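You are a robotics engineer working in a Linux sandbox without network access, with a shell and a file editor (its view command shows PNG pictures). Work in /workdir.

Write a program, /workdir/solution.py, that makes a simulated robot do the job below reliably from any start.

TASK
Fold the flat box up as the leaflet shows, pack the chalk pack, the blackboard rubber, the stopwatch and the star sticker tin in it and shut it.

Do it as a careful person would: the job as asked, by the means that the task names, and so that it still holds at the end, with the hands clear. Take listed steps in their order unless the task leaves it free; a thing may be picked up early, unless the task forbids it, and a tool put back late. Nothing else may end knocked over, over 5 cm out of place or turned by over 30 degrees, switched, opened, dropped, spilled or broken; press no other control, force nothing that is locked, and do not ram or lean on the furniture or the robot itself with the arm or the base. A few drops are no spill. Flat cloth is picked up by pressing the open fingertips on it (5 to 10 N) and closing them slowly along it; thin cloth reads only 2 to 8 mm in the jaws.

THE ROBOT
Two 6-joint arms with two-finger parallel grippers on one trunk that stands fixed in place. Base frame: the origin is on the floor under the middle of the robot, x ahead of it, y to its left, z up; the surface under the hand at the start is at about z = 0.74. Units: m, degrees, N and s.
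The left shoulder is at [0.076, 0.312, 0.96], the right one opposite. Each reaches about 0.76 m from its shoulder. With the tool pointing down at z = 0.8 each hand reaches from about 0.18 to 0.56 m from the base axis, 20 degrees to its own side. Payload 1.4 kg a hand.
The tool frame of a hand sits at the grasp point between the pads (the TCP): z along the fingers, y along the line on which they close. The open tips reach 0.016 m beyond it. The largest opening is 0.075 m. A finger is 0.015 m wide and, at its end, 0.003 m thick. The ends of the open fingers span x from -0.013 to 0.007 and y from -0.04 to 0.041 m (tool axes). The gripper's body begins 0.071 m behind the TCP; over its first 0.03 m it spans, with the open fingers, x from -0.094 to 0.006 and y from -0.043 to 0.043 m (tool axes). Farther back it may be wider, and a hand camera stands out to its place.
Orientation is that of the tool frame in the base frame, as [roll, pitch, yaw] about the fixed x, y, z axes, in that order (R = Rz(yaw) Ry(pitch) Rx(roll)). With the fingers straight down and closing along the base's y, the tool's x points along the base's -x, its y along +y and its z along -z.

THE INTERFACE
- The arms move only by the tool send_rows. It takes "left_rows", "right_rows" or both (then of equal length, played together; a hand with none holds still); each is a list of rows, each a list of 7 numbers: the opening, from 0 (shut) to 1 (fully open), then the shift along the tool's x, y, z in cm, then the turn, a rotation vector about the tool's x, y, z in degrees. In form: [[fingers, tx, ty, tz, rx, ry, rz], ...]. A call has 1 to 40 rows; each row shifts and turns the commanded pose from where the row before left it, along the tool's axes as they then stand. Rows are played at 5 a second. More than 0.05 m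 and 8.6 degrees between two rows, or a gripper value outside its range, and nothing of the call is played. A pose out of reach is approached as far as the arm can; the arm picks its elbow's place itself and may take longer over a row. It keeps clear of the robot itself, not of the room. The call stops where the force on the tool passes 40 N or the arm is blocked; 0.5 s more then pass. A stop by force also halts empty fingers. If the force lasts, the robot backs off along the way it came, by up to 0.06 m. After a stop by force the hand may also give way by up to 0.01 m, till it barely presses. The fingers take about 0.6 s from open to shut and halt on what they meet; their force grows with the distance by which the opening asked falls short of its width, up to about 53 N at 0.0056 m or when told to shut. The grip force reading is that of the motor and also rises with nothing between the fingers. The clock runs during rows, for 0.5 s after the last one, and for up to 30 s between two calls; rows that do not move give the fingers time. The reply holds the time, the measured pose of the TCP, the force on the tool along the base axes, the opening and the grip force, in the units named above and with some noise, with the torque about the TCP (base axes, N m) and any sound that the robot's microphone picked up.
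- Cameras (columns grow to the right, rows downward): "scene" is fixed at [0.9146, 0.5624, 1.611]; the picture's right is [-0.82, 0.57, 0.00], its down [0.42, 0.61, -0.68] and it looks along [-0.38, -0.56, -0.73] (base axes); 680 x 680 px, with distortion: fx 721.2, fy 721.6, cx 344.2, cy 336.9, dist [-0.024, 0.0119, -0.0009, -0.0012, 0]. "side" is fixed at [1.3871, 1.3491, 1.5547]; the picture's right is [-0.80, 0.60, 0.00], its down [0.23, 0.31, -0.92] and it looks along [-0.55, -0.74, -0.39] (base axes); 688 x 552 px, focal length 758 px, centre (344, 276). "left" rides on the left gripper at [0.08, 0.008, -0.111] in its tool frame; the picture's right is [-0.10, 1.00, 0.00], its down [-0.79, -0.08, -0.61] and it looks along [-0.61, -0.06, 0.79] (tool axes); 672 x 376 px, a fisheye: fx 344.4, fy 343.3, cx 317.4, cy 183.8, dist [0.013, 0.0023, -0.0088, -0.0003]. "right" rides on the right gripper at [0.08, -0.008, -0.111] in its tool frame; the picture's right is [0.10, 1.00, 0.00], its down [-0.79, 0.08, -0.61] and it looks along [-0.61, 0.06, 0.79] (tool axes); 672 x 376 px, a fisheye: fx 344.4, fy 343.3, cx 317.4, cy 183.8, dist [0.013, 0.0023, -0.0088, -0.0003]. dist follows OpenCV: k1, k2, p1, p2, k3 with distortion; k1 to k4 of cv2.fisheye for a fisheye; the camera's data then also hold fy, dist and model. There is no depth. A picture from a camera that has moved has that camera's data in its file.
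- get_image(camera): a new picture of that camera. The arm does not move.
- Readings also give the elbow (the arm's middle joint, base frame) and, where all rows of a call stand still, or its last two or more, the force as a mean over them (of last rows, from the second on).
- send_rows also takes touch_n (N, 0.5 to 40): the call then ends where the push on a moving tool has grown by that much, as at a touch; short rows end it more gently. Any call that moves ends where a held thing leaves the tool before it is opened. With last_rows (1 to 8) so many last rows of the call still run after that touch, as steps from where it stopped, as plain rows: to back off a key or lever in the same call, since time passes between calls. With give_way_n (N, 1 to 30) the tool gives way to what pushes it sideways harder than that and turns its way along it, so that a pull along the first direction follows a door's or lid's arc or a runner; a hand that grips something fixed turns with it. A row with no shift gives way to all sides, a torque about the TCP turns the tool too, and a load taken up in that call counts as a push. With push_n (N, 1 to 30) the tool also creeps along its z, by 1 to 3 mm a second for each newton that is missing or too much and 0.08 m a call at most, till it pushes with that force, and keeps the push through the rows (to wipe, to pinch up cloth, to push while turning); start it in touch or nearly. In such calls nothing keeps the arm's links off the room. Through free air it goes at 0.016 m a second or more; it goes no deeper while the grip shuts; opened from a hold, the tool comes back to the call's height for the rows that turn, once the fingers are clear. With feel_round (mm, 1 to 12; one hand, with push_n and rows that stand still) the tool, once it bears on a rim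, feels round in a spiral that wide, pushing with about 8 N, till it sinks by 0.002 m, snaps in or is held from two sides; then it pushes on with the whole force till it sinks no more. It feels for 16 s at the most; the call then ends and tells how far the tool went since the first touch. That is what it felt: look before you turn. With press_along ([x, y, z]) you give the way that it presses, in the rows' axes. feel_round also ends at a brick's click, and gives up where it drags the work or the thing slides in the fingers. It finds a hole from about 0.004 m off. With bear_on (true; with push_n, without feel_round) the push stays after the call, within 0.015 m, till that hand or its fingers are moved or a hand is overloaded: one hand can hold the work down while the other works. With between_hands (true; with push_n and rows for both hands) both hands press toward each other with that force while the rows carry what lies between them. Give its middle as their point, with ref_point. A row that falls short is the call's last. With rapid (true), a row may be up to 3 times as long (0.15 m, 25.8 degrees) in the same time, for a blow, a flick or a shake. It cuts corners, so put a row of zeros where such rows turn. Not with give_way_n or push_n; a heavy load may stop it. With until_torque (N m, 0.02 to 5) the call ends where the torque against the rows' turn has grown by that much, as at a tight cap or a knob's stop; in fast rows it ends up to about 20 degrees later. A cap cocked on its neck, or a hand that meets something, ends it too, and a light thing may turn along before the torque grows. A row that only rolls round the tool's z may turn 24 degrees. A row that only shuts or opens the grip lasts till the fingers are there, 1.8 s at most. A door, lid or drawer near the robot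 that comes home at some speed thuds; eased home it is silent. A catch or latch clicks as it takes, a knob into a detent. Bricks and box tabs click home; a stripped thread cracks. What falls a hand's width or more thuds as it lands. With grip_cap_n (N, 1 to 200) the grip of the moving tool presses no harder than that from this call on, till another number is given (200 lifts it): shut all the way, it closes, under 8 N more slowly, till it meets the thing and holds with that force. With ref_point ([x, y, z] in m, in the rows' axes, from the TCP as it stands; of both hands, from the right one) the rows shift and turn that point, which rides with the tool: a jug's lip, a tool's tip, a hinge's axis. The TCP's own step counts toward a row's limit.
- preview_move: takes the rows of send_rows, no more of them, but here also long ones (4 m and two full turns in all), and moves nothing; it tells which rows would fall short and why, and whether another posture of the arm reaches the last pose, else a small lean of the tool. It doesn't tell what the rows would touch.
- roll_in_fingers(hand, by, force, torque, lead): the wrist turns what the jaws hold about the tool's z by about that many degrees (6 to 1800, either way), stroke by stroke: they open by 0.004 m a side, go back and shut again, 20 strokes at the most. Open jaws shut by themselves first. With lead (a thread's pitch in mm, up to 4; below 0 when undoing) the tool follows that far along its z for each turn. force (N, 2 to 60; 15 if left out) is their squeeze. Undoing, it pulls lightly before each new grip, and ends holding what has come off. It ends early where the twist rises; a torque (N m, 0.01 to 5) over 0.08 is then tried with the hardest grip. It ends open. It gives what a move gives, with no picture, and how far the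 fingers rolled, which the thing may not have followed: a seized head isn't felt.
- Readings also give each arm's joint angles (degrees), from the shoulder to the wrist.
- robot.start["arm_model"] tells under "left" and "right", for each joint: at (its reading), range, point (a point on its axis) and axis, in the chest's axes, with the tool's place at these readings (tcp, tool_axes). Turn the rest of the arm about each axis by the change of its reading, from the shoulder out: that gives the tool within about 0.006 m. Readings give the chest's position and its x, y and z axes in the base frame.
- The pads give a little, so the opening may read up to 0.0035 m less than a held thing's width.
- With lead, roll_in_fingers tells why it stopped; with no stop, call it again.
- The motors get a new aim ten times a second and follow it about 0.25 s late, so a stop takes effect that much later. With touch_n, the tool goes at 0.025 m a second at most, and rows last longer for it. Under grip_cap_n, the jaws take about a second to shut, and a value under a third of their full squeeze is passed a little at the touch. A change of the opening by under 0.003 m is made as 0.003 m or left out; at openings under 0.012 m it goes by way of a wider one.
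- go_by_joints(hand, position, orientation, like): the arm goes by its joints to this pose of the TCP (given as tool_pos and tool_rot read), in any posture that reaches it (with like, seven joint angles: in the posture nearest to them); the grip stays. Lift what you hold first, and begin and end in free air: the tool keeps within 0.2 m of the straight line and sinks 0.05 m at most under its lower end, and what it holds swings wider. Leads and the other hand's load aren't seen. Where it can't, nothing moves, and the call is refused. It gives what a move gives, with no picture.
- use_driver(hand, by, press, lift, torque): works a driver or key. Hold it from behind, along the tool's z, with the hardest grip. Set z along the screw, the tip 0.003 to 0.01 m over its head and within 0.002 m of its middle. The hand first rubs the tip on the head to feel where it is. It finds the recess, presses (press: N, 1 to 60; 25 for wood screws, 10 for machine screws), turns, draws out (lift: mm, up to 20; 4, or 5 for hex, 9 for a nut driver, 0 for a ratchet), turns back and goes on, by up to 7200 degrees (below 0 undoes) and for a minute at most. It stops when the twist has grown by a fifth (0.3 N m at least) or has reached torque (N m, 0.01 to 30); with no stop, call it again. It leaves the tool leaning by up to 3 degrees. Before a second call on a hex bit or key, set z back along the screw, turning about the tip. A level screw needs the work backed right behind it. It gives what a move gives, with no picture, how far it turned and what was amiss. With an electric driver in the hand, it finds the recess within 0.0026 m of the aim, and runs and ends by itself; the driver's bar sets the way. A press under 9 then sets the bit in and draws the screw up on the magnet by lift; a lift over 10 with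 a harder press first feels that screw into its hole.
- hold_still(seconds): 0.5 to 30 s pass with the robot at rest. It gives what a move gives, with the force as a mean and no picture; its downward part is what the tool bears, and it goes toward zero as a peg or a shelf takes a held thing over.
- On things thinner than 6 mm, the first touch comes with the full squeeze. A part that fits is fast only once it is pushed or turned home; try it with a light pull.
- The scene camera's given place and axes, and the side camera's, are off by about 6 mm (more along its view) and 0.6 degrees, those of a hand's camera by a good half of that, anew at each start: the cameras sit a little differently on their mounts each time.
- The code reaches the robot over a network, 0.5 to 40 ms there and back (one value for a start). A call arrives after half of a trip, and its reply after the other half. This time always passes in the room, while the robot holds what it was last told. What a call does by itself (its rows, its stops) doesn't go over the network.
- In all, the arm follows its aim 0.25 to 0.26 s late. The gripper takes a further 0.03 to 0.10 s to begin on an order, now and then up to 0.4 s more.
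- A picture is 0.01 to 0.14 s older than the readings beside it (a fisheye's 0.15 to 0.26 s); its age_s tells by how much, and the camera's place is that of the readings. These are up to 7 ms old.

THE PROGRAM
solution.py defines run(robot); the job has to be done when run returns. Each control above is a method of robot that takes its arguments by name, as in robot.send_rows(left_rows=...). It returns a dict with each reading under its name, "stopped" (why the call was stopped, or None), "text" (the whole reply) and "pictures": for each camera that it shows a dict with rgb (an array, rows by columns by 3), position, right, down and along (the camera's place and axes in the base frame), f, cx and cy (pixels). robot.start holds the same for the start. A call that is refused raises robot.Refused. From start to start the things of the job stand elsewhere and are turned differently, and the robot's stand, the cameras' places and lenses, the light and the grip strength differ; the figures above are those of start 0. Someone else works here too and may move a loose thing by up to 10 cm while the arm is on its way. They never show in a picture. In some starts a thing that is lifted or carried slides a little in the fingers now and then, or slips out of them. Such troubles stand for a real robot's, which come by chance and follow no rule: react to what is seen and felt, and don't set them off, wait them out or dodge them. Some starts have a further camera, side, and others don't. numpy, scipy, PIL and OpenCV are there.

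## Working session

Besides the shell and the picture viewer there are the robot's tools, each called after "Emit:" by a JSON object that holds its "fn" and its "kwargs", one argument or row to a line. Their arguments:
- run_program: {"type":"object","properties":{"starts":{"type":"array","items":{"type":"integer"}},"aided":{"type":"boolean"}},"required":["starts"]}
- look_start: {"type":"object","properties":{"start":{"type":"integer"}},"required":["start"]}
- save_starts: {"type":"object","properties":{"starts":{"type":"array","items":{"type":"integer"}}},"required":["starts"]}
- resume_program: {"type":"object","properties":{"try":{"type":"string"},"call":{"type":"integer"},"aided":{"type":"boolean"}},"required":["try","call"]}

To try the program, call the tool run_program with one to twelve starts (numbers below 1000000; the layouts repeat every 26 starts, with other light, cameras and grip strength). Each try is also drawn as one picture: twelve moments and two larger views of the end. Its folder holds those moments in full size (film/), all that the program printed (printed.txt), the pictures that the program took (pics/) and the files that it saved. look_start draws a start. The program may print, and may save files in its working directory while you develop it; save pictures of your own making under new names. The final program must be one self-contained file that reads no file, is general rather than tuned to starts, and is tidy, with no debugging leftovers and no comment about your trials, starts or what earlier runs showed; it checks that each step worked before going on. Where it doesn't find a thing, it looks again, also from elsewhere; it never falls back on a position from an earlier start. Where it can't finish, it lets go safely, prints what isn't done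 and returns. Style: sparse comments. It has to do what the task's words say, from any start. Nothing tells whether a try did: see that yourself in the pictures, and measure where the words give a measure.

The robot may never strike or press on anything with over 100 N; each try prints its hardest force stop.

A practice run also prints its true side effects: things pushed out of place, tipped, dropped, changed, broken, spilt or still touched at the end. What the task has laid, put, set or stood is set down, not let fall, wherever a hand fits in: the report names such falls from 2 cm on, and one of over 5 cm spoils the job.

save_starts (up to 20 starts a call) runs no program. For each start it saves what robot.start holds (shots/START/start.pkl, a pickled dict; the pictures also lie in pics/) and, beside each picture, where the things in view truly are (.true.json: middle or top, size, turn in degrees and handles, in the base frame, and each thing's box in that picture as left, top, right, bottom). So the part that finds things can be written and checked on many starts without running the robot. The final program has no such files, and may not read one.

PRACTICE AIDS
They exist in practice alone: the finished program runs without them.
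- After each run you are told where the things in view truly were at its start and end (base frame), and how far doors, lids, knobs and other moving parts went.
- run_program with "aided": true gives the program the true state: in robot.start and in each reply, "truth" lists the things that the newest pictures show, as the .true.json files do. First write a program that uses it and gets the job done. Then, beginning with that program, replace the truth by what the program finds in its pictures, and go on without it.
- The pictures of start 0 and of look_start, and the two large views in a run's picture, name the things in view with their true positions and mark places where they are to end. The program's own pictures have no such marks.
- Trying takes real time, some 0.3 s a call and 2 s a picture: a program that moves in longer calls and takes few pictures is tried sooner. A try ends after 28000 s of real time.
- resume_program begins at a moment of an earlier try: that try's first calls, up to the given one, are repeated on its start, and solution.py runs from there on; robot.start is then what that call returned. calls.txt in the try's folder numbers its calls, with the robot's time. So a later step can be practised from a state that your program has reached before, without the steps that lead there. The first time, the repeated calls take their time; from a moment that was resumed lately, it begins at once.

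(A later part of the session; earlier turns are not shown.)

```bash
cd /workdir && cat fold.py
```

```text
# ---------------------------------------------------------------- handling the box

FRONT = ('front', 'top', 'inner', 'left front ear', 'right front ear')
SIDES_PLACE, EARS_PLACE, FRONT_PLACE = (0.39, -0.15, -129), (0.385, -0.12, -151), (0.39, -0.135, -143)
LOCKED = dict.fromkeys(FRONT + ('left side', 'right side'), (90, 0))
SPRUNG = {**LOCKED, 'front': (60, 15), 'inner': (40, 15), 'left front ear': (83, 8), 'right front ear': (83, 8)}
UNLOCKED = {**SPRUNG, 'front': (30, 15), 'inner': (0, 0)}
SET = 0.59  # share of its sharpest fold that a crease keeps after half a minute


def hand_of(name):
    return -1 if 'left' in name else 1


def swing(box):
    return box.angles['back'] + box.angles['lid']


def rising(degrees, out=X):
    """The way along a flap that has risen so far, and the normal of its inner face."""
    c, s = heading(degrees)[:2]
    return out * c + Z * s, Z * c - out * s


def bear(arm, spot):
    """Touch lightly first, so that the force acts from where the fingertip really is."""
    light = slack(spot).but(force=-5 * Z)
    arm.move(slack(spot).but(0.012 * Z), slack(spot), light, step=0.012)
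    here = arm.tip(spot.at)
    arm.move(light.but(p=here), spot.but(p=here))
    arm.busy = True


def lift_off(arm, height=0.07):
    aim, arm.busy = slack(arm.aim), False
    return [aim, aim.but(0.012 * Z), aim.but(height * Z)]


def take(arm, grip, press=0):
    arm.move(grip, step=0.012, grip_cap_n=200)
    arm.move(*widths(grip, *np.linspace(0.7 * grip.width / MM, 0, 4), 0), grip.but(width=0, force=-press * Z))
    arm.busy = True
    if arm.width < 0.0012:
        raise Again('the fingers are empty')


def let_go(arm, width=30, distance=0.055):
    aim, arm.busy = slack(arm.aim), False
    arm.move(aim, *widths(aim, 0.4 * width, 0.8 * width, width, width), backed(aim, distance, width=width * MM))


class Handler(Station):
    def whims(self, count):
        """Some noise for a choice, so that a step that has failed is tried in another way."""
        return self.chance.normal(0, 0.002 * min(self.goes['setback'], 3), count)

    def holder(self, arm, worker, spots, boxes, force):
        """The best way for a shut hand to press one of the spots while the other arm is at work, and its room."""
        leans = [(0, 0), *product((15, 30, 42), range(0, 360, 45))]
        turns = np.array([attitude(camera, *lean) for camera in range(0, 360, 30) for lean in leans])
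        aims = [Aim(p, R, 0, -force * Z) for p in self.box.point([(*spot, 3) for spot in spots])
                for R in turns[inverse(arm.side, p - turns @ TIP, turns)[1] > 0] if self.table.support(p) > 0.008]
        if not aims:
            return None, -1
        room = margins(arm, [[aim] for aim in aims], self.around, worker)
        order = np.argsort([0.0003 * lean_of(aim) for aim in aims] - np.minimum(room, 0.025))[:400]
        aims = [aims[i] for i in order]
        room = margins(arm, [[aim, slack(aim).but(HOVER)] for aim in aims], boxes + self.around, worker)
        best = np.argmax(np.minimum(room, 0.025) - [0.0003 * lean_of(aim) for aim in aims])
        return aims[best], room[best]

    def teamwork(self, options, find_holder, most=3):
        """From options (arm, path, cost, details), the one that leaves most room with a holding hand beside it."""
        room = np.zeros(len(options))
        for arm in self.arms:
            own = [i for i, option in enumerate(options) if option[0] is arm]
            if own:
                room[own] = np.minimum(margins(arm, [options[i][1] for i in own], self.around), 0.02)
        best, costs = (-np.inf, None), [option[2] for option in options] + self.whims(len(options))
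        for i in np.argsort(costs - room)[:most]:
            (arm, path, _, details), cost = options[i], costs[i]
            if room[i] - cost > best[0]:
                hold, hold_room = find_holder(self.other(arm), Sweep(arm, path), path[-1].p)
                self.note(arm.name, room[i], hold_room, cost)
                best = max(best, (min(room[i], hold_room) - cost, (min(room[i], hold_room), arm, details, hold)), key=lambda b: b[0])
        return best[1]

    def front_grips(self):
        return [self.box.aim((x, -83, 24), attitude(camera, lean, 0), 36)
                for x, camera, lean in product(range(-75, 76, 25), (0, 180), (-45, -35, -20, 0, 20, 35, 45))]

    def front_holder(self, arm, worker, boxes=()):
        grips = self.front_grips()
        room = margins(arm, [[grip, backed(grip, 0.05)] for grip in grips], self.around, worker)
        sweep = Sweep(arm, grips)
        own = np.min([sweep.gap_from(box, skip=FRONT) for box in [self.box, *boxes]], 0)
        room = np.minimum(room, np.where(own < 0.006, own - 0.02, own + 0.01))
        best = np.argmax(np.minimum(room, 0.025) - [1e-4 * lean_of(grip) for grip in grips])
        return grips[best], room[best]

    def clearance(self, box, origins):
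        """Room for the box at each origin: off the tray and the leaflet, clear of the robot, and on the table."""
        R, t = panel_frames(box)
        rim = (np.einsum('nij,nj->ni', R[OWNER], SPOTS * MM) + t[OWNER])[::3] - box.origin + origins[:, None]
        spots = product((-75, 75), (-55, 55)) if box.angles['inner'] > 80 else product((-90, 110), (-95, 80))
        feet = box.point([(*spot, 0) for spot in spots]) - box.origin + origins[:, None]
        return np.min([self.tray.distance(rim).min(1) - 0.012 - 0.02 * (self.tray.distance(rim * [1, 1, 0] + TABLE * Z).min(1) == 0),
                       self.table.distance(rim).min(1) - 0.015, rim[..., 0].min(1) - 0.165,
                       self.table.support(feet).min(1)], 0)

    def drawback(self, box, origins, place):
        """What speaks against the box at each origin, reckoned like a lack of room."""
        lack = np.maximum(0.008 - self.clearance(box, origins), 0)
        astray = np.linalg.norm(origins[:, :2] - place[:2], axis=1)
        return 0.002 * ((astray / 0.03) ** 2 + (wrap(box.yaw - place[2]) / 9) ** 2 + (lack / 0.003) ** 2)

    def room_at(self, box, step):
        here, self.box = self.box, box
        room = next(step())
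        self.box = here
        return min(room, 0.01) + 2 * min(room, 0)

    def better_place(self, step, place, snags):
        """Where, near the place that suits the step, the box should go first, if anywhere."""
        origins = table_grid(np.array(place[:2]) - [0.1, 0.16], (21, 27), 0.01).reshape(-1, 3)
        boxes = [self.box.at(origins[0], place[2] + change) for change in range(-30, 31, 3)]
        costs = np.array([self.drawback(box, origins, place) for box in boxes]) + 0.004
        luck = np.argsort(costs.ravel() - 0.005 * self.chance.gumbel(size=costs.size))
        best = self.room_at(self.box, step) - self.drawback(self.box, self.box.origin[None], place)[0] - 0.003 * snags, None
        for k, i in zip(*np.unravel_index([costs.argmin(), *luck[:30]], costs.shape)):
            box = self.box.at(origins[i], boxes[k].yaw)
            step_size = np.hypot(np.linalg.norm(box.origin - self.box.origin) / 0.014, wrap(box.yaw - self.box.yaw) / 5)
            if 0.01 - costs[k, i] > best[0] + 0.002 and step_size > 1:
                best = max(best, (self.room_at(box, step) - costs[k, i], box), key=lambda b: b[0])
        return best[1]

    def drag(self, goal):
        """Slide the flat blank a stretch toward the goal under both hands' fingertips."""
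        box = self.box
        share = min(1, 0.1 / np.linalg.norm(goal.origin - box.origin), 15 / max(abs(wrap(goal.yaw - box.yaw)), 1))
        stages = [between(box, goal, share * t / 0.8) for t in np.linspace(0, 1, 9)]
        options = {arm: [] for arm in self.arms}
        spots = [*product((-70, 0, 70), (-160, -110, -50, 10, 60, 110, 170, 230)), *product((-125, 125), (-110, 0, 110, 230))]
        for arm, spot in product(self.arms, spots):
            points = np.array([stage.point((*spot, 3)) for stage in stages])
            if self.table.support(points).min() > 0.015:
                pull = 3.5 * unit(points[-1] - points[0]) - 10 * Z
                turns = [natural(arm, points[4], lean, twist) for lean, twist in product((0, 15, 30, 42), (-70, 0, 70))]
                paths = [[Aim(p, R, 0, pull) for p in points] for R in turns]
                room = margins(arm, [path[::4] + [slack(path[0]).but(HOVER)] for path in paths], self.around)
                score = np.minimum(room, 0.02) - [0.0003 * lean_of(path[0]) for path in paths] + self.whims(len(paths))
                options[arm] += [(score[i], paths[i], Sweep(arm, paths[i][::8])) for i in np.argsort(-score)[:2] if room[i] > 0]

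        def merit(pair):
            (ours, left, sweep), (theirs, right, other) = pair
            middle = (left[0].p + right[0].p) / 2 - box.point((0, 70, 0))
            spread = min(np.linalg.norm(left[0].p - right[0].p), 0.35) - np.linalg.norm(middle)
            return min(ours, theirs, sweep.gap_to(other).min() - 0.01) + 0.04 * spread

        pair = max(product(*options.values()), key=merit, default=None)
        if not pair:
            raise Again('no room for the arms')
        paths = {arm: path for arm, (_, path, _) in zip(self.arms, pair)}
        self.approach({arm: slack(path[0]).but(HOVER) for arm, path in paths.items()})
        for arm, path in paths.items():
            bear(arm, path[0].but(force=-10 * Z))
        self.box = between(box, goal, share)
        self.bot.move({arm: [aim.but(arm.aim.p - path[0].p) for aim in path] for arm, path in paths.items()}, step=0.008)
        self.bot.move({arm: lift_off(arm) for arm in self.arms})

    def wall_grips(self):
        if self.box.angles['inner'] > 80:
            return self.front_grips()
        grips = []
        for name in ('left side', 'right side'):
            s = hand_of(name)
            for y, flip, lean in product((-25, 0, 25), (-1, 1), (-30, -15, 0, 15, 30)):
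                R = turn(Z, lean) @ np.column_stack([s * flip * Y, -flip * Z, -s * X])
                if self.box.angles[name] > 25:
                    grips.append(self.box.aim((s * 128, y, MID), R, 40, name=name))
        return grips

    def haul(self, arm, goal):
        """Take the box, held by a wall, as far toward the goal as the arm has room."""
        grip = slack(arm.aim)
        stages = [between(self.box, goal, t) for t in np.linspace(0, 1, 9)]
        path = [carried(grip, self.box, stage).but(0.004 * Z) for stage in stages]
        room = margins(arm, [[aim] for aim in path], self.around, Sweep(self.other(arm), [self.other(arm).aim]))
        end = max(np.cumprod(room > min(room[0], 0.003) - 0.003).sum() - 1, 0)
        self.box = stages[end]
        arm.move(*path[:end + 1], path[end].but(-0.004 * Z), path[end].but(-0.004 * Z, force=-6 * Z))

    def carry(self, goal):
        stages = [between(self.box, goal, t) for t in np.linspace(0, 1, 5)]
        grips, best = self.wall_grips(), (-np.inf, None, None)
        skip = FRONT if self.box.angles['inner'] > 80 else family('left side') + family('right side')
        for arm in self.arms:
            room = margins(arm, [[aim] for grip in grips for aim in [backed(grip, 0.05)] + [carried(grip, self.box, stage) for stage in stages]],
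                           self.around).reshape(len(grips), -1)
            room[:, 0] = np.minimum(room[:, 0], Sweep(arm, grips).gap_from(self.box, skip=skip) - 0.004)
            score = np.clip(np.minimum.accumulate(room, 1), -0.005, 0.012).sum(1) - [2e-4 * lean_of(grip) for grip in grips]
            best = max(best, (score.max(), arm, grips[score.argmax()]), key=lambda b: b[0])
        _, arm, grip = best
        self.approach({arm: backed(grip, 0.05), self.other(arm): parking(self.other(arm))[0]})
        take(arm, grip)
        self.haul(arm, goal)
        let_go(arm)

    def free_hands(self):
        """Let go of whatever the hands hold or press, and draw them back."""
        for arm in self.arms:
            arm.relax()
            if arm.aim.p[2] < 0.9 or arm.busy:
                arm.aim = arm.aim.but(p=arm.tip(arm.aim.at))
                with suppress(Again):
                    let_go(arm, max(arm.width / MM + 12, arm.aim.width / MM), 0.045)
                    arm.move(arm.aim.but(Z * np.clip(0.86 - arm.aim.p[2], 0.02, 0.07)))

    def achieve(self, what, step, done, place, tries=4):
        """Repeat a step till the pictures show it done. A step first yields the room that its plan leaves, then acts."""
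        moves = snags = self.goes['setback'] = 0
        while not done(self.box.angles):
            if tries == 0:
                raise GiveUp(what)
            try:
                goal = moves < 7 and swing(self.box) < 120 and self.better_place(step, place, snags)
                if goal:
                    moves, snags = moves + 1, 0
                    (self.carry if self.wall_grips() else self.drag)(goal)
                else:
                    tries -= 1
                    for room in step():
                        if room < -0.008:
                            raise Again('no room for the arms')
                    self.goes['setback'] += 1
            except Again as reason:
                self.note(reason)
                self.goes['setback'] += 1
                snags += 1
                self.free_hands()
            self.look()


# ---------------------------------------------------------------- sides, ears and front wall


class Folder(Handler):
    def lift_blank(self):
        """Pin the left side, get the blank up by its right edge, and so start both side creases."""
        box, push = self.box, 11 + 2 * (self.goes['lift'] % 3)

        def plan(camera, y):
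            def outer(p, lean, force=(0, 0, 0), width=75):
                R = turn(Y, lean) @ attitude(camera)
                return box.aim(p, R, width, force, at=TIP + np.sign(R[0, 1]) * Y * width / 2 * MM)

            def rim(angle, radius=252.3, over=0):
                return np.array([-101.5, y, MID]) + np.array([radius, over]) @ rising(angle)

            def hooked(angle, width=75):
                lean, depth = np.interp(angle, [6, 58], [25, 32]), np.interp(angle, [6, 58], [24, 32])
                return outer(rim(angle, over=-1.5) - depth * rising(90 - lean)[0], lean, width=width)

            butt = [outer((159, y, z), 3.5) for z in (60, 12, 4, 0)]
            butt += [outer((x, y, 0), 3.5, (-push * share, 0, -4)) for x, share in ((158, 0), (156, 0.2), (154, 0.4), (152, 0.7), (151, 1))]
            flick = [outer(rim(a, over=-1.5), 3.5 - min(0.7 * a, 23), np.array([-push, 1.5]) @ rising(a))
                     for a in (2, 6, 12, 19, 26, 33, 38)]
            flick += [outer(rim(38, 268), -17), outer(rim(27, 274), 0)]
            hook = [outer(p, 25) for p in ((175, y, 50), (170, y, 7), (140, y, 5))] + [hooked(a) for a in range(6, 59, 4)]
            hook += [hooked(58, width) for width in (65, 52, 39, 26, 13, 0, 0)]
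            lower = []
            for tilt in np.linspace(58, 0, 13):
                flap = 58 + (58 - tilt) * 0.45
                p = rim(tilt, 203) + 17 * rising(flap)[0]
                lower.append(box.aim(p, turn(Y, 90 - flap) @ attitude(camera)))
            return butt, flick, hook, lower

        options = []
        for camera, y in product((90, -90), (-25, 0, 25, 50)):
            parts = plan(camera, y)
            path = [parts[0][0], parts[0][-1], parts[1][3], parts[1][6], *parts[2][1:16:4], parts[3][0], parts[3][-1]]
            options.append((self.right, path, 5e-5 * abs(y - 25), parts))
        tilted = [box.folded({'left side': a}).resting_on('left side') for a in (30, 60)]

        def in_line(arm, worker, push):
            return self.holder(arm, worker, [(-124, box.local(push)[1] + y) for y in (-10, 5)], tilted, 22)

        room, _, parts, pin = self.teamwork(options, in_line)
        yield room
        butt, flick, hook, lower = parts
        started = box.angles['left side'] > 9
        self.approach({self.left: slack(pin).but(HOVER), self.right: hook[0] if started else butt[0]})
        bear(self.left, pin)
        self.expect({'left side': (27, 16), 'right side': (42, 22)})
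        self.goes['lift'] += 1
        if not started:
            self.right.move(*butt, step=0.012)
            self.right.move(*flick, step=0.045, degrees=8)
        self.right.move(*hook)
        self.right.busy = True
        off = lift_off(self.left)
        self.left.move(*off[:2], off[1].but(box.R @ [-0.05, 0, 0.08]))
        self.right.move(*lower, lower[-1].but(force=-8 * Z))
        self.bot.wait(3)
        let_go(self.right, 36)

    def fold_side(self, name):
        """Push a side over almost flat and hold it there, so that it springs back to upright."""
        box, s, start = self.box, hand_of(name), self.box.angles[name]
        low, press = max(start - 22, 15), 19 + 2 * self.goes[name]

        def plan(camera, y, tilt):
            def at(angle, force=0):
                lean = np.interp(angle, [30, 75, 110], [35, 10, 0])
                along, inward = rising(angle, s * X)
                finger = rising(max(angle, 90 - lean), s * X)
                depth, off = np.interp(angle, [90, 130], [13, 9]), np.interp(angle, [90, 120, 150], [5, 3.5, 2.5])
                p = np.array([s * 101.5, y, MID]) + 49.3 * along - np.array([depth, off]) @ finger
                return box.aim(p, turn(Y, s * lean) @ attitude(camera, tilt, -90), 0, force * inward)
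            return at

        options = []
        for arm, camera, y, tilt in product(self.arms, (90, -90), (-45, 0, 45), (0, 12, 24)):
            at = plan(camera, y, tilt)
            path = [at(low).but(box.R @ X * s * 0.015 + 0.05 * Z), at(low), at(75, 3), at(110, 6), at(150, press)]
            options.append((arm, path, 1e-4 * abs(y) + 4e-4 * tilt, at))
        boxes = [box.folded({name: a}) for a in (start, 80, 120, 150)]

        def in_line(arm, worker, push):
            spots = [(-s * x, box.local(push)[1] + y) for x, y in product((25, 50, 75), (-25, 0, 25))]
            return self.holder(arm, worker, spots, boxes, 22)

        room, arm, at, hold = self.teamwork(options, in_line, 5)
        yield room
        beside = at(low).but(box.R @ X * s * 0.015)
        self.approach({arm: beside.but(0.06 * Z), self.other(arm): slack(hold).but(HOVER)})
        bear(self.other(arm), hold)
        self.expect({name: (start, 35)})
        arm.move(beside)
        arm.move(*[at(a, np.interp(a, [start, 135], [0, 7])) for a in np.linspace(low, 135, 14)])
        self.goes[name] += 1
        ears = family(name)[1:]
        self.expect({name: (90, 20), **dict.fromkeys(ears, (-30, 20))}, {name: (35, 15), **dict.fromkeys(ears, (0, 0))})
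        for force in np.linspace(10, press, 4):
            arm.move(at(150, force))
            self.bot.wait(1)
        self.bot.wait(30)
        beside = at(90).but(box.R @ X * s * 0.012)
        arm.move(*[at(a) for a in np.linspace(150, 90, 7)], beside, beside.but(0.05 * Z))
        self.other(arm).move(*lift_off(self.other(arm)))

    def fold_ear(self, name, top):
        """Take an ear by its faces from above and roll the wrist."""
        s, way, now = hand_of(name), 1 if 'back' in name else -1, self.box.angles[name]
        box = self.box.folded({PANELS[name][0]: 92})

        def plan(flip, slant):
            R = turn(Z, s * way * slant) @ np.column_stack([flip * way * Y, np.cross(-s * X, flip * way * Y), -s * X])
            p = (s * 133, way * (126 if flip > 0 else 113 - 0.4 * min(slant, 0)), MID)
            return lambda angle, width=0: box.folded({name: angle}).aim(p, R, width, name=name)

        options = []
        grips = [(1, 0), (1, 14), (1, 24), (-1, 0), (-1, 14), (-1, -14)]
        for arm, (flip, slant), ahead, end in product(self.arms, grips, (0, 15, 30), (top, 110)):
            at, start = plan(flip, slant), now + ahead
            if start < end - 30 and (end == top or now < 45):
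                path = [at(start, 68).but(0.04 * Z), at(start, 68)] + [at(a) for a in np.linspace(start, end, 5)]
                options.append((arm, path, 2e-4 * (ahead + abs(slant)) + 4e-4 * (top - end), (at, start, end)))
        spots = list(product((-65, 0, 65), (-165, -115, -45, 45, 112, 170, 240)))
        boxes = [box.folded({name: a}) for a in (0, 45, 90, 135)]
        room, arm, (at, start, end), hold = self.teamwork(options, lambda arm, worker, _: self.holder(arm, worker, spots, boxes, 11))
        yield room
        self.approach({arm: at(start, 68).but(0.04 * Z), self.other(arm): slack(hold).but(HOVER)})
        bear(self.other(arm), hold)
        self.expect({name: (now, 30)})
        take(arm, at(start, 68))
        self.expect({name: (SET * end, 60)})
        arm.move(*[at(a) for a in np.linspace(start, end, 15)])
        self.bot.wait(25 * (end == top))
        arm.move(*[at(a) for a in np.linspace(end, SET * end, 9)])
        let_go(arm)
        self.other(arm).move(*lift_off(self.other(arm)))

    def start_front(self, tilt=52):
        """Pin the front wall and tip the box toward it by its right side, so that a finger gets under the wall later."""
        box, options = self.box, []
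        for camera, lean, y in product((-90, 90), (0, 15, 25), (0, 20)):
            grip = box.aim((101.5, y, 26), attitude(camera, lean, 90), 40)
            path = [about(grip.but(width=0), box.point((0, -86.5, MID)), box.R @ X, a) for a in np.linspace(0, tilt, 11)]
            options.append((self.right, [grip.but(HOVER)] + path[::2], 2e-4 * (25 - lean), (grip, path)))
        spots = [(x, -116) for x in (-50, -20, 10)]
        boxes = [box.folded({'front': a}).resting_on('front') for a in (0, tilt)]
        room, _, (grip, path), pin = self.teamwork(options, lambda arm, worker, _: self.holder(arm, worker, spots, boxes, 20))
        yield room
        self.approach({self.right: grip.but(HOVER), self.left: slack(pin).but(HOVER)})
        bear(self.left, pin)
        take(self.right, grip)
        self.expect({'front': (22, 12)})
        self.right.move(*path)
        self.bot.wait(3)
        self.right.move(*path[:3:-1])
        off = lift_off(self.left, 0.02)
        self.left.move(*off, off[-1].but(box.R @ [0, -0.04, 0.05]))
        self.right.move(*path[3::-1])
        let_go(self.right)

    def fold_front(self):
        """Raise the front wall, roll it over the ears between the open fingers, and pinch its tabs into their slots."""
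        box, start = self.box, self.box.angles['front']

        def plan(camera, first_x, first_tilt):
            def finger(which, y, z, lean, width, force=(0, 0), x=-40, tilt=0):
                R = turn(X, lean) @ attitude(camera, tilt, 180)
                return box.aim((x, y, z), R, width, (0, *force), at=TIP + which * np.sign(R[1, 1]) * Y * width / 2 * MM)

            def raising(angle):
                lean = np.interp(angle, [50, 90], [28, 20])
                along, inward = rising(angle, -Y)
                p = [0, -86.5, MID] + 104 * along - np.array([16, 4]) @ rising(max(angle, 90 - lean), -Y)
                x, tilt = np.interp(angle, [45, 90], [first_x, -40]), np.interp(angle, [45, 90], [first_tilt, 0])
                return finger(1, *p[1:], lean, np.interp(angle, [30, 70], [0, 62]), 3 * inward[1:], x, tilt)

            def rolling(angle):
                (c, s), (half_c, half_s) = heading(angle)[:2], heading(angle / 2)[:2]
                y, z = -86.5 + 6.8 * half_s + 36 * s - 4 * c, 50.6 + 6.8 * half_c + 36 * c + 2 * s
                lean, force = np.interp(angle, [90, 140, 180], [20, 6, 0]), np.interp(angle, [0, 30, 100, 180], [4, 7, 7, 0])
                width = (y + 89) / heading(lean)[0] + np.interp(angle, [60, 100], [25, 0]) if angle > 60 else 62
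                return finger(1, y, z, lean, min(width, 62), (force * max(c, 0), -force * s))

            up = [raising(a) for a in range(15, 91, 5) if a > start - 25]
            down = [slack(up[0]).but(box.R @ [0, -0.025, z]) for z in (0.05, 0)]
            low = [finger(1, -62, 20, 0, 30)] + [finger(1, -60, z, 0, 32) for z in (12, 6)]
            return down, up, [rolling(a) for a in range(10, 151, 10)], low, lambda width, push=3: finger(-1, max(-88.5, -83.5 - width / 2), 6, 0, width, (0, -push))

        options = []
        for camera, x, tilt in product((0, 180), (-40, -60), (0, 15)):
            down, up, over, low, pinch = parts = plan(camera, x, tilt)
            options.append((self.left, down + [up[0], up[len(up) // 2], up[-1]] + over[::4] + low[-1:], 3e-4 * tilt, parts))
        spots = list(product((-30, 0, 30, 65), (0, 25, 50)))
        room, arm, parts, hold = self.teamwork(options, lambda arm, worker, _: self.holder(arm, worker, spots, [box], 20))
        down, up, over, low, pinch = parts
        yield min(room, self.wall_top(pinch(0))[1])
        self.approach({arm: down[0], self.right: slack(hold).but(HOVER)})
        bear(self.right, hold)
        arm.move(*down)
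        self.goes['front'] += 1
        self.expect(SPRUNG, UNLOCKED)
        arm.follow(*up, stride=3, degrees=8, persist=2)
        arm.follow(*over, degrees=8, persist=2)
        arm.relax()
        arm.move(*low, step=0.005, persist=2)
        for width in (21, 18, 18, 18):
            if box.local(arm.tip())[2] > 9:
                arm.move(*[pinch(width)] * 3, *[pinch(width + 11, 7)] * 4, persist=3)
        arm.move(*[pinch(width) for width in (21, 21, 16, 16, 12, 12)], persist=3)
        self.seat_tabs(pinch)
        arm.aim = Aim(arm.tip(), arm.aim.R)
        let_go(arm, 30, 0.08)
        self.right.move(*lift_off(self.right, 0.04 if self.right.aim.p[2] > TABLE + 0.03 else 0.08))

    def seat_tabs(self, pinch):
        """Pinch the double wall flat; if its tabs don't click in, press on its top and loosen the pinch."""
        left, right, clicks = self.left, self.right, self.bot.clicks
        left.busy = True
        self.expect(LOCKED, SPRUNG, UNLOCKED)
        for force in (0, 18, 24, 29, 33):
            for _ in range(4):
                left.move(*[pinch(0)] * 5, persist=3)
                if left.width < 0.0105:
                    break
                left.move(*[pinch(left.width / MM + 5, 6)] * 3, persist=3)
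            if left.width < 0.005:
                raise Again('the front wall is not between the fingers')
            if force == 18:
                right.move(*lift_off(right, 0.085))
                self.box = self.box.at(self.box.point((0, self.box.local(left.tip())[1] + 84.5, 0)), self.box.yaw)
                top = self.wall_top(left.aim)[0]
                self.go({right: slack(top).but(0.03 * Z)})
                bear(right, top.but(force=-8 * Z))
            if force:
                with suppress(Short):
                    right.move(right.aim.but(force=-force * Z), persist=2)
            if self.bot.clicks < clicks + 2:
                left.move(*[pinch(12.5)] * 5, persist=3)
            if self.bot.clicks >= clicks + 2:
                break

    def wall_top(self, pinch):
        """How the right hand can best press on the front wall that the left hand pinches, and its room."""
        choices = list(product((50, 65, 80), (90, 270), (0, 15, -15, 30, -30, 45, -45), (0, 12, 24)))
        tops = [self.box.aim((x, -83, 53), attitude(camera + skew, lean, 0), 0, -28 * Z) for x, camera, skew, lean in choices]
        room = margins(self.right, [[top, slack(top).but(0.03 * Z)] for top in tops], [], Sweep(self.left, [pinch]))
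        best = np.argmax(np.minimum(room, 0.01) - [1e-4 * abs(skew) + 2e-4 * lean for _, _, skew, lean in choices])
        return tops[best], room[best]

    def walls(self):
        self.achieve('lifting the blank', self.lift_blank, lambda now: now['left side'] > 18 and now['right side'] > 25,
                     SIDES_PLACE, 6)
        for name in ('right side', 'left side'):
            self.achieve(f'folding up the {name}', lambda: self.fold_side(name), lambda now: now[name] > 86.5, SIDES_PLACE)
        for end, top, enough in (('front', 140, 74), ('back', 153, 85)):
            for name in (f'right {end} ear', f'left {end} ear'):
                self.achieve(f'folding in the {name}', lambda: self.fold_ear(name, top), lambda now: now[name] > enough,
                             EARS_PLACE, 6)
        self.achieve('starting the front wall', self.start_front, lambda now: now['front'] > 15, FRONT_PLACE)
        self.achieve('locking the front wall', self.fold_front,
                     lambda now: now['inner'] > 80 and (self.bot.clicks > 1 or self.goes['front'] > 2), FRONT_PLACE)
```

```bash
cd /workdir && cat pack.py; cat bak/lid_082.py | sed -n '/def shut_lid/,$p'; cat g.sh f.sh
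```

```text
# ---------------------------------------------------------------- the things to pack


def is_green(rgb):
    return (rgb[..., 1] > 1.2 * rgb[..., 0]) & (rgb[..., 1] > rgb[..., 2]) & (rgb[..., 1] > 30)


def is_red(rgb):
    return ((rgb[..., 0] > 1.7 * rgb[..., 1]) | (rgb[..., 0] > 2.4 * rgb[..., 2] + 15)) & (rgb[..., 0] > 45)


def is_tan(rgb):
    return (rgb[..., 0] > 1.25 * rgb[..., 2]) & (rgb[..., 0] > 45) & ~is_red(rgb)


def is_white(rgb):
    return (rgb.min(-1) > 0.84 * rgb.max(-1)) & (rgb.max(-1) > 130)


def against_others(is_own):
    def colour(view):
        return np.where(is_own(view.soft), 1.0, -1.0 * np.any([test(view.soft) for test in (is_blue, is_green, is_red, is_tan)], 0))
    return colour


ITEMS = {
    'star sticker tin': Thing((50, 50, 19), against_others(is_red), is_round=True),
    'stopwatch': Thing((50, 50, 18), against_others(is_white), is_round=True, colour_from=17),
    'blackboard rubber': Thing((90, 42, 21), against_others(is_tan), colour_from=5),
    'chalk pack': Thing((88, 48, 20), against_others(is_green)),
}
SLOTS = dict(zip(ITEMS, [(55, 35), (54, -27), (-37, 36), (-37, -28)]))
PACKING_PLACE = (0.34, -0.105, -88)
TRAY_FLOOR = 0.004
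LEANS = np.array([-20, -10, 0, 10, 19, 28, 36, 44])
LIFT, STAND_OFF = 0.066 * Z, 0.068
PAD = np.array([-0.003, 0, 0.0075])


def crown_of(watch, views):
    """The stopwatch's hand points at its crown, which the fingers have to spare."""
    angles = np.arange(0, 360, 6)
    points = watch.origin + 0.018 * Z + np.array([heading(a) for a in angles])[:, None] * np.arange(7, 19)[:, None] * MM
    dials = [sample(view.rgb[..., 1], view.project(points)).mean(1) for view in views]
    return angles[sum(np.nan_to_num(dial / np.median(dial)) for dial in dials).argmin()]


def riding(thing, old, new):
    turned = new.yaw - old.yaw
    return thing.at(new.origin + turn(Z, turned) @ (thing.origin - old.origin), thing.yaw + turned)


def grasps(arm, thing, twists, play, obstacles):
    """For each lean, the grip across the thing that leaves most room, and that room."""
    cameras = [thing.yaw + twist + flip for twist in twists for flip in (0, 180)]
    aims = [Aim(thing.origin + (12.5 + 0.08 * abs(lean)) * MM * Z, attitude(camera, lean, camera), (thing.size[1] + play) * MM, at=PAD)
            for lean in LEANS for camera in cameras]
    room = margins(arm, [[aim, aim.but(LIFT), backed(aim, STAND_OFF * (play > 10))] for aim in aims], obstacles).reshape(len(LEANS), -1)
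    return [aims[i * len(cameras) + k] for i, k in enumerate(room.argmax(1))], room.max(1)


def rim_grips(tray):
    grips = []
    for side, along, flip, lean in product(range(4), range(-80, 81, 40), (90, -90), (-15, 0, 15, 30, 42)):
        spot = turn(Z, 90 * side) @ [tray.size[side % 2] / 2 - 2, along, TRAY_FLOOR / MM]
        camera = tray.yaw + 90 * side + flip
        grips.append(Aim(tray.point(spot), attitude(camera, lean, camera), 0.026, at=TIP + X * np.interp(lean, [-9, 9], [-0.007, 0.007])))
    return grips


class Packer(Lidder):
    def __init__(self, robot):
        super().__init__(robot)
        self.loose, self.packed, self.tray_home = {}, {}, None

    def floor_under(self, p):
        if (np.abs(self.box.local(p)[:2]) < [100, 85]).all():
            return TABLE + 0.003
        return TABLE + TRAY_FLOOR * (self.tray.distance(p * [1, 1, 0] + (TABLE + 0.006) * Z) == 0)

    def spot(self, name, views, near, radius, least=0.43):
        """The item as the views show it, if they do."""
        thing, score = ITEMS[name].at(near.origin * [1, 1, 0] + (TABLE + TRAY_FLOOR) * Z, near.yaw).found(views, radius)
        self.note(name, score)
        if score > least:
            return thing.at([*thing.origin[:2], self.floor_under(thing.origin)], crown_of(thing, views) if name == 'stopwatch' else thing.yaw)

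    def take_stock(self, wanted):
        """Find the tray and what is still to be packed; look from elsewhere till the wanted item is among it."""
        self.stand_aside(self.tray.outline())
        view = self.scene_view()
        self.tray = self.tray.found([view], 0.12, 40)[0]
        self.loose = {name: thing for name in ITEMS if name not in self.packed for thing in [self.spot(name, [view], self.tray, 0.3)] if thing}
        for attempt in range(6 * bool(wanted)):
            if wanted in self.loose:
                return
            arm, near = self.arms[attempt % 2], (self.tray, self.box)[attempt // 2 % 2]
            with suppress(Again):
                for aim in self.viewpoints(arm, self.tray.at(near.origin, near.yaw).outline())[:1]:
                    self.go({arm: aim})
                    thing = self.spot(wanted, [self.hand_view(arm)], near, 0.2)
                    self.loose.update({wanted: thing} if thing else {})
        if wanted and wanted not in self.loose:
            raise GiveUp(f'finding the {wanted}')

    def slot(self, name):
        return ITEMS[name].at(self.box.point((*SLOTS[name], 3)), self.box.yaw)

    def puts(self, arm, name):
        twists = range(0, 180, 20) if ITEMS[name].is_round else [0]
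        return grasps(arm, self.slot(name), twists, 7, [Grown(thing, -0.008) for thing in [self.box, *self.packed.values()]])

    def picks(self, arm, name, loose):
        twists = range(-40, 41, 20) if name == 'stopwatch' else range(0, 180, 20) if ITEMS[name].is_round else [0]
        others = [thing for other, thing in {**loose, **self.packed}.items() if other != name]
        return grasps(arm, loose[name], twists, 20, [self.table] + [Grown(thing, -0.008) for thing in [self.box, *others]])

    def transfer(self, name, loose, puts):
        """The best way to take the item to its slot: its room, the arm, the grip and the put."""
        options = []
        for arm, (ends, end_room) in puts.items():
            starts, room = self.picks(arm, name, loose)
            room = np.minimum(room, end_room)
            i = np.argmax(np.minimum(room, 0.02) - 2e-4 * np.abs(LEANS))
            options.append((room[i], arm, starts[i], ends[i]))
        return max(options, key=lambda option: option[0])

    def tray_path(self, goal):
        """The best way to slide the tray to the goal by its rim: its room, the arm and the path."""
        stages = [between(self.tray, goal, t) for t in np.linspace(0, 1, 5)]
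        grips, options = rim_grips(self.tray), []
        for arm in self.arms:
            ends = np.array([[inverse(arm.side, aim.tcp, aim.R)[1] for aim in (grip, carried(grip, self.tray, goal))] for grip in grips])
            own = [grips[i] for i in np.argsort(-ends.min(1))[:30]]
            paths = [[carried(grip, self.tray, stage) for stage in stages] for grip in own]
            room = margins(arm, [path + [path[0].but(0.04 * Z), path[-1].but(0.04 * Z)] for path in paths], [self.box, self.table])
            room = np.min([room] + [Sweep(arm, own).gap_from(thing) + 0.006 for thing in self.loose.values()], 0)
            i = np.argmax(np.minimum(room, 0.02) - [2e-4 * lean_of(grip) for grip in own])
            options.append((room[i], arm, paths[i]))
        return max(options, key=lambda option: option[0])

    def tray_fits(self, goal):
        outlines = np.array([between(self.tray, goal, t).outline() for t in (0, 0.25, 0.5, 0.75, 1)])
        gaps = self.box.distance(outlines).min(1)
        return (self.table.support(goal.origin) > 0.075 and self.table.distance(outlines[-1]).min() > 0.01
                and outlines[..., 0].min() > 0.18 and gaps[-1] > 0.025 and gaps.min() > min(gaps[0] - 0.004, 0.015))

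    def handier_tray(self, wanted):
        """A place for the tray from which the wanted item, and as many others as may be, can be packed."""
        names = sorted(self.loose, key=lambda name: name != wanted)
        puts = {name: {arm: self.puts(arm, name) for arm in self.arms} for name in names}
        puts = {name: {arm: put for arm, put in own.items() if put[1].max() > 0} for name, own in puts.items()}
        moves = self.chance.uniform(-1, 1, (3000, 3)) * [0.25, 0.25, 90]
        effort = np.linalg.norm(moves / [0.25, 0.25, 110], axis=1)
        best, tried = (-np.inf, None), 0
        for i in np.argsort(effort):
            goal = self.tray.at(self.tray.origin + [*moves[i, :2], 0], self.tray.yaw + moves[i, 2])
            loose = {name: riding(thing, self.tray, goal) for name, thing in self.loose.items()}
            nearness = min(max(np.hypot(*(thing.origin - [0.06, 0.3 * arm.side, 0])[:2]) for thing in loose.values()) for arm in self.arms)
            if best[0] > 0.014 * len(names) - 0.01 * effort[i] or tried > 120:
                break
            if nearness < 0.61 and self.tray_fits(goal):
                tried += 1
                rooms = np.array([self.transfer(name, loose, puts[name])[0] if puts[name] else -1 for name in names])
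                score = np.clip(rooms, -0.004, 0.014).sum() + 3 * min(rooms[0] - 0.006, 0) - 0.01 * effort[i]
                if score > best[0]:
                    best = max(best, (score + 3 * min(self.tray_path(goal)[0] - 0.008, 0), goal), key=lambda b: b[0])
        return best[1]

    def slide_tray(self, goal):
        room, arm, path = self.tray_path(goal)
        self.note('tray', room, *(goal.origin - self.tray.origin)[:2], (goal.yaw - self.tray.yaw) / 1000)
        self.go({arm: path[0].but(0.04 * Z)}, *self.loose.values())
        before, self.tray = self.tray, self.tray.found([self.scene_view(), self.hand_view(arm)], 0.12, 40)[0]
        if np.linalg.norm(before.outline() - self.tray.outline(), axis=1).max() > 0.012 or room < -0.008:
            raise Again('the tray is not to be had this way')
        self.tray_home = self.tray_home or self.tray
        grip = carried(path[0], before, self.tray).but(force=-3 * Z)
        arm.move(slack(grip).but(0.02 * Z))
        take(arm, grip)
        path = [carried(grip.but(width=0), self.tray, between(self.tray, goal, t)) for t in np.linspace(0, 1, 9)]
        self.tray = goal
        arm.follow(*path, path[-1], path[-1], step=0.012, degrees=4, most=6)
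        arm.relax()
        arm.aim = arm.aim.but(p=arm.tip(arm.aim.at))
        let_go(arm, 24, 0.05)

    def holds(self, arm, name):
        return arm.width > 0.7 * ITEMS[name].size[1] * MM

    def pick_up(self, arm, name, pick):
        """Check with the hand's camera that the item is still there, and close gently on it."""
        before, thing = self.loose[name], self.spot(name, [self.hand_view(arm)], self.loose[name], 0.12, 0.3)
        turned = 0 if before.is_round or not thing else wrap(thing.yaw - before.yaw, 180)
        if not thing or np.linalg.norm(thing.origin - before.origin) > 0.025 or abs(turned) > 15:
            raise Again(f'the {name} has moved')
        pick = carried(pick, before, thing.at(thing.origin, before.yaw + turned))
        arm.move(backed(pick, 0.045))
        arm.move(pick, pick, step=0.012)
        pick = pick.but(width=0)
        arm.move(*[pick] * 8, grip_cap_n=12)
        if not self.holds(arm, name):
            raise Again('the fingers are empty')
        arm.load = (thing.outline() - pick.tcp) @ pick.R
        return pick

    def carry_low(self, arm, goal, others):
        """Keep the load just clear of the walls and over the table, in case it slips."""
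        start, line = arm.aim, joint_line(arm, arm.aim, goal)
        shares, aside = np.linspace(0, 1, len(line)), unit(np.cross(goal.p - start.p, Z))
        other = Sweep(self.other(arm), [self.other(arm).aim])
        for up, out, late in product((0, 0.025, 0.06, 0.1), (0, 0.03, -0.03, 0.07, -0.07, 0.11, -0.11), (1, 2, 0.6)):
            path = [goal.but(p=start.p + (goal.p - start.p) * t + (up * Z + out * aside) * np.sin(np.pi * t ** late), R=aim.R)
                    for t, aim in zip(shares, line)]
            room = margins(arm, [[aim] for aim in path], [self.box, *self.around, *others], other)
            if room.min() > min(0.012, room[0] - 0.003, room[-1] - 0.003):
                return arm.move(*path, step=0.03)
        self.go({arm: goal}, *others)

    def set_down(self, arm, put):
        held = put.but(width=0)
        arm.move(held.but(0.015 * Z), step=0.015)
        arm.move(held, held.but(force=-2 * Z), step=0.006)
        width = arm.width / MM
        arm.load = arm.load[:0]
        arm.move(*widths(held, width - 2, width + 4, *[width + 9] * 3), put.but(0.025 * Z, width=(width + 9) * MM), step=0.012)
        arm.move(arm.aim.but(p=put.p + LIFT), grip_cap_n=200)
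        return width

    def pack_item(self, name):
        puts = {arm: self.puts(arm, name) for arm in self.arms}
        yield np.sort(puts[self.left if self.tray.origin[1] > -0.1 else self.right][1])[-3]
        self.take_stock(name)
        room, arm, pick, put = self.transfer(name, self.loose, puts)
        if room < 0.005 and self.floor_under(self.loose[name].origin) == TABLE + TRAY_FLOOR and self.goes['tray'] < 4:
            self.goes['tray'] += 1
            goal = self.handier_tray(name)
            if goal:
                return self.slide_tray(goal)
        if room < -0.008:
            raise Again(f'no room to take the {name}')
        self.note(name, room, lean_of(pick) / 1000)
        others = [self.loose[other] for other in self.loose if other != name]
        self.go({arm: backed(pick, STAND_OFF), self.other(arm): parking(self.other(arm))[0]}, *self.loose.values())
        pick = self.pick_up(arm, name, pick)
        try:
            arm.move(pick.but(0.02 * Z), pick.but(LIFT), step=0.012)
            self.carry_low(arm, put.but(LIFT, width=0), others)
            self.confirm({arm: arm.aim}, *others)
            if self.set_down(arm, put) > 0.7 * ITEMS[name].size[1]:
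                self.packed[name] = self.slot(name)
        except Again:
            if len(arm.load) and self.holds(arm, name):
                arm.move(arm.aim.but(p=[*arm.aim.p[:2], max(arm.aim.p[2], pick.p[2] + LIFT[2])]), persist=1)
                self.carry_low(arm, pick.but(LIFT), others)
                self.set_down(arm, pick)
            raise
        finally:
            arm.load = arm.load[:0]

    def return_tray(self):
        for _ in range(5 * bool(self.tray_home)):
            try:
                self.take_stock(None)
                home = self.tray_home
                if np.linalg.norm(home.origin - self.tray.origin) < 0.02 and abs(wrap(home.yaw - self.tray.yaw)) < 10:
                    self.tray_home = None
                    break
                goals = [between(self.tray, home, t) for t in (1, 0.8, 0.6, 0.4)]
                self.slide_tray(next((goal for goal in goals if self.tray_path(goal)[0] > -0.002), home))
            except Again as reason:
                self.note(reason)
                self.free_hands()

    def pack(self):
        for name in ITEMS:
            self.achieve(f'packing the {name}', lambda: self.pack_item(name), lambda _: name in self.packed, PACKING_PLACE, 7)
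        self.return_tray()

    def withdraw(self):
        with suppress(GiveUp, Again):
            self.free_hands()
            self.return_tray()
        with suppress(Again):
            self.go({arm: parking(arm)[0] for arm in self.arms})
    def shut_lid(self):
        """Swing the lid over unless it is ajar already, and press it home."""
        right = self.right
        if swing(self.box) < AJAR_FROM:
            clamps, rooms = zip(*(self.best_clamp(arm) for arm in self.arms))
            yield min(rooms)
            self.swing_over(dict(zip(self.arms, clamps)))
            self.hand_over()
            x, y, _ = self.box.local(right.aim.p)
            R = right.aim.R
        else:
            x, y = 0, 0
            turns = [natural(right, self.box.origin, lean, twist) for lean, twist in product((0, 12, 24), (0, -50, 50))]
            room = margins(right, [[Aim(self.box.point((x, y, z)), R) for z in (50, 130)] for R in turns], self.around)
            R = turns[np.argmax(np.minimum(room, 0.01))]
            yield room.max()
            self.approach({right: Aim(self.box.point((x, y, 130)), R)})
        self.expect(SHUT, FLAP_OUT, AJAR, OPEN)
        for lid, weight in ((68, 6), (74, 8), (80, 11), (86, 15), (92, 20)):
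            height = 54 + (86.5 - y) / np.tan(np.radians(lid))
            right.move(Aim(self.box.point((x, y, height)), R, 0, -weight * Z), step=0.004)
        self.bot.wait(15)
        right.move(*lift_off(right))

    def best_clamp(self, arm):
        start, wing = swing(self.box), self.box.angles[f'{arm.name} wing']
        choices = [c for c in product((1, -1), (20, 30), (0, 15, 30, 42), (0, 10, 20)) if c[3] <= c[2]]
        options = [clamping(self.box, -arm.side, *choice) for choice in choices]
        paths = [[at(start, wing, 0, 30)] + [at(a, 92, 10) for a in np.linspace(start, NEARLY_SHUT, 6)] for at in options]
        room = margins(arm, paths, self.around)
        best = np.argmax(np.minimum(room, 0.02) - [5e-5 * sum(choice[1:]) for choice in choices] + self.whims(len(room)))
        return options[best], room[best]

    def swing_over(self, clamps):
        """Swing the lid over between two fingertips that press its wings in."""
        box, start = self.box, swing(self.box)
        wings = {arm: box.angles[f'{arm.name} wing'] for arm in self.arms}
        self.approach({arm: at(start, wings[arm]).but(box.R @ X * -arm.side * 0.035) for arm, at in clamps.items()})
        angles = [a for a in (65, 72, 80, 90, 100, 110, 118, 126, 134, 142, 150, NEARLY_SHUT) if a > start]
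        over = [(a, np.interp(a, [90, 120], [86, 93]), np.interp(a, [80, 120, 142, 158], [5, 8, 8, 6])) for a in angles]
        self.box = box.at(box.point((0, -6, 0)), box.yaw)
        self.expect(AJAR, FLAP_OUT, OPEN)
        self.bot.move({arm: [at(start, wings[arm], 0, 6), at(start, wings[arm]), at(start, 80, 3), at(start, 86, 5),
                             *[at(*stage) for stage in over]] for arm, at in clamps.items()}, step=0.04)

    def hand_over(self):
        """Take the fingertips off the wings; the right hand shuts toward its other finger, which keeps the lid down."""
        left, right, clamp, away = self.left, self.right, self.right.aim, slack(self.left.aim)

        def rear(width):
            return TIP - np.sign(clamp.at[1]) * Y * width / 2

        def hold(twist, width=clamp.width):
            return Aim(spot, turn(Z, twist) @ clamp.R, width, -4 * Z, rear(width))

        spot = right.tip(rear(clamp.width))
        right.move(hold(0).but(force=clamp.force * [1, 1, 0] - 4 * Z))
        self.bot.move({right: [hold(0), hold(15)], left: [away, away.but(self.box.R @ [-0.03, 0, 0]), away.but(self.box.R @ [-0.06, 0, 0.02])]})
        right.move(hold(50), *[hold(50, width) for width in np.linspace(clamp.width, 0, 7)], hold(50, 0))

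    def lid_flaps(self):
        self.achieve('folding up the back wall', self.raise_back, lambda now: now['back'] + now['lid'] > 42, BACK_PLACE)
        for name, place in FLAP_PLACES.items():
            self.achieve(f'folding in the {name}', lambda: self.fold_flap(name), lambda now: now[name] > 63, place)
            if name == 'tuck':
                self.achieve('creasing the tuck', self.crease_tuck, lambda now: now['tuck'] > 97, place)

    def close(self):
        self.achieve('shutting the lid', self.shut_lid, lambda now: now['back'] + now['lid'] > 176 and now['tuck'] > 80,
                     SHUTTING_PLACE, 5)
#!/bin/bash
grep -v -E '^    (left|right) [-0-9]' /workdir/runs/$1/moves.txt | sed -n "/$2/,\$p" | head -${3:-30} | sed -E 's/ (LB|RB|F|I|Lw|Rw)=(8[6-9]|9[0-9])//g; s/ T[0-9]+//; s/^  \. //' | cut -c1-${W:-150}
#!/bin/bash
# f.sh RUN 'from-regex' N : filtered moves;  f.sh RUN : outline only
F=/workdir/runs/$1/moves.txt
if [ -z "$2" ]; then grep -v -E '^  \. |^    (left|right) [-0-9]|^    (star|stop|black|chalk)[a-z ]+ 0\.' $F | cut -c1-${W:-170}
else sed -n "/$2/,\$p" $F | head -${3:-40} | sed -E 's/ (LB|RB|F|I|Lw|Rw)=(8[6-9]|9[0-9])//g; s/ T[0-9]+//' | cut -c1-${W:-170}; fi
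```

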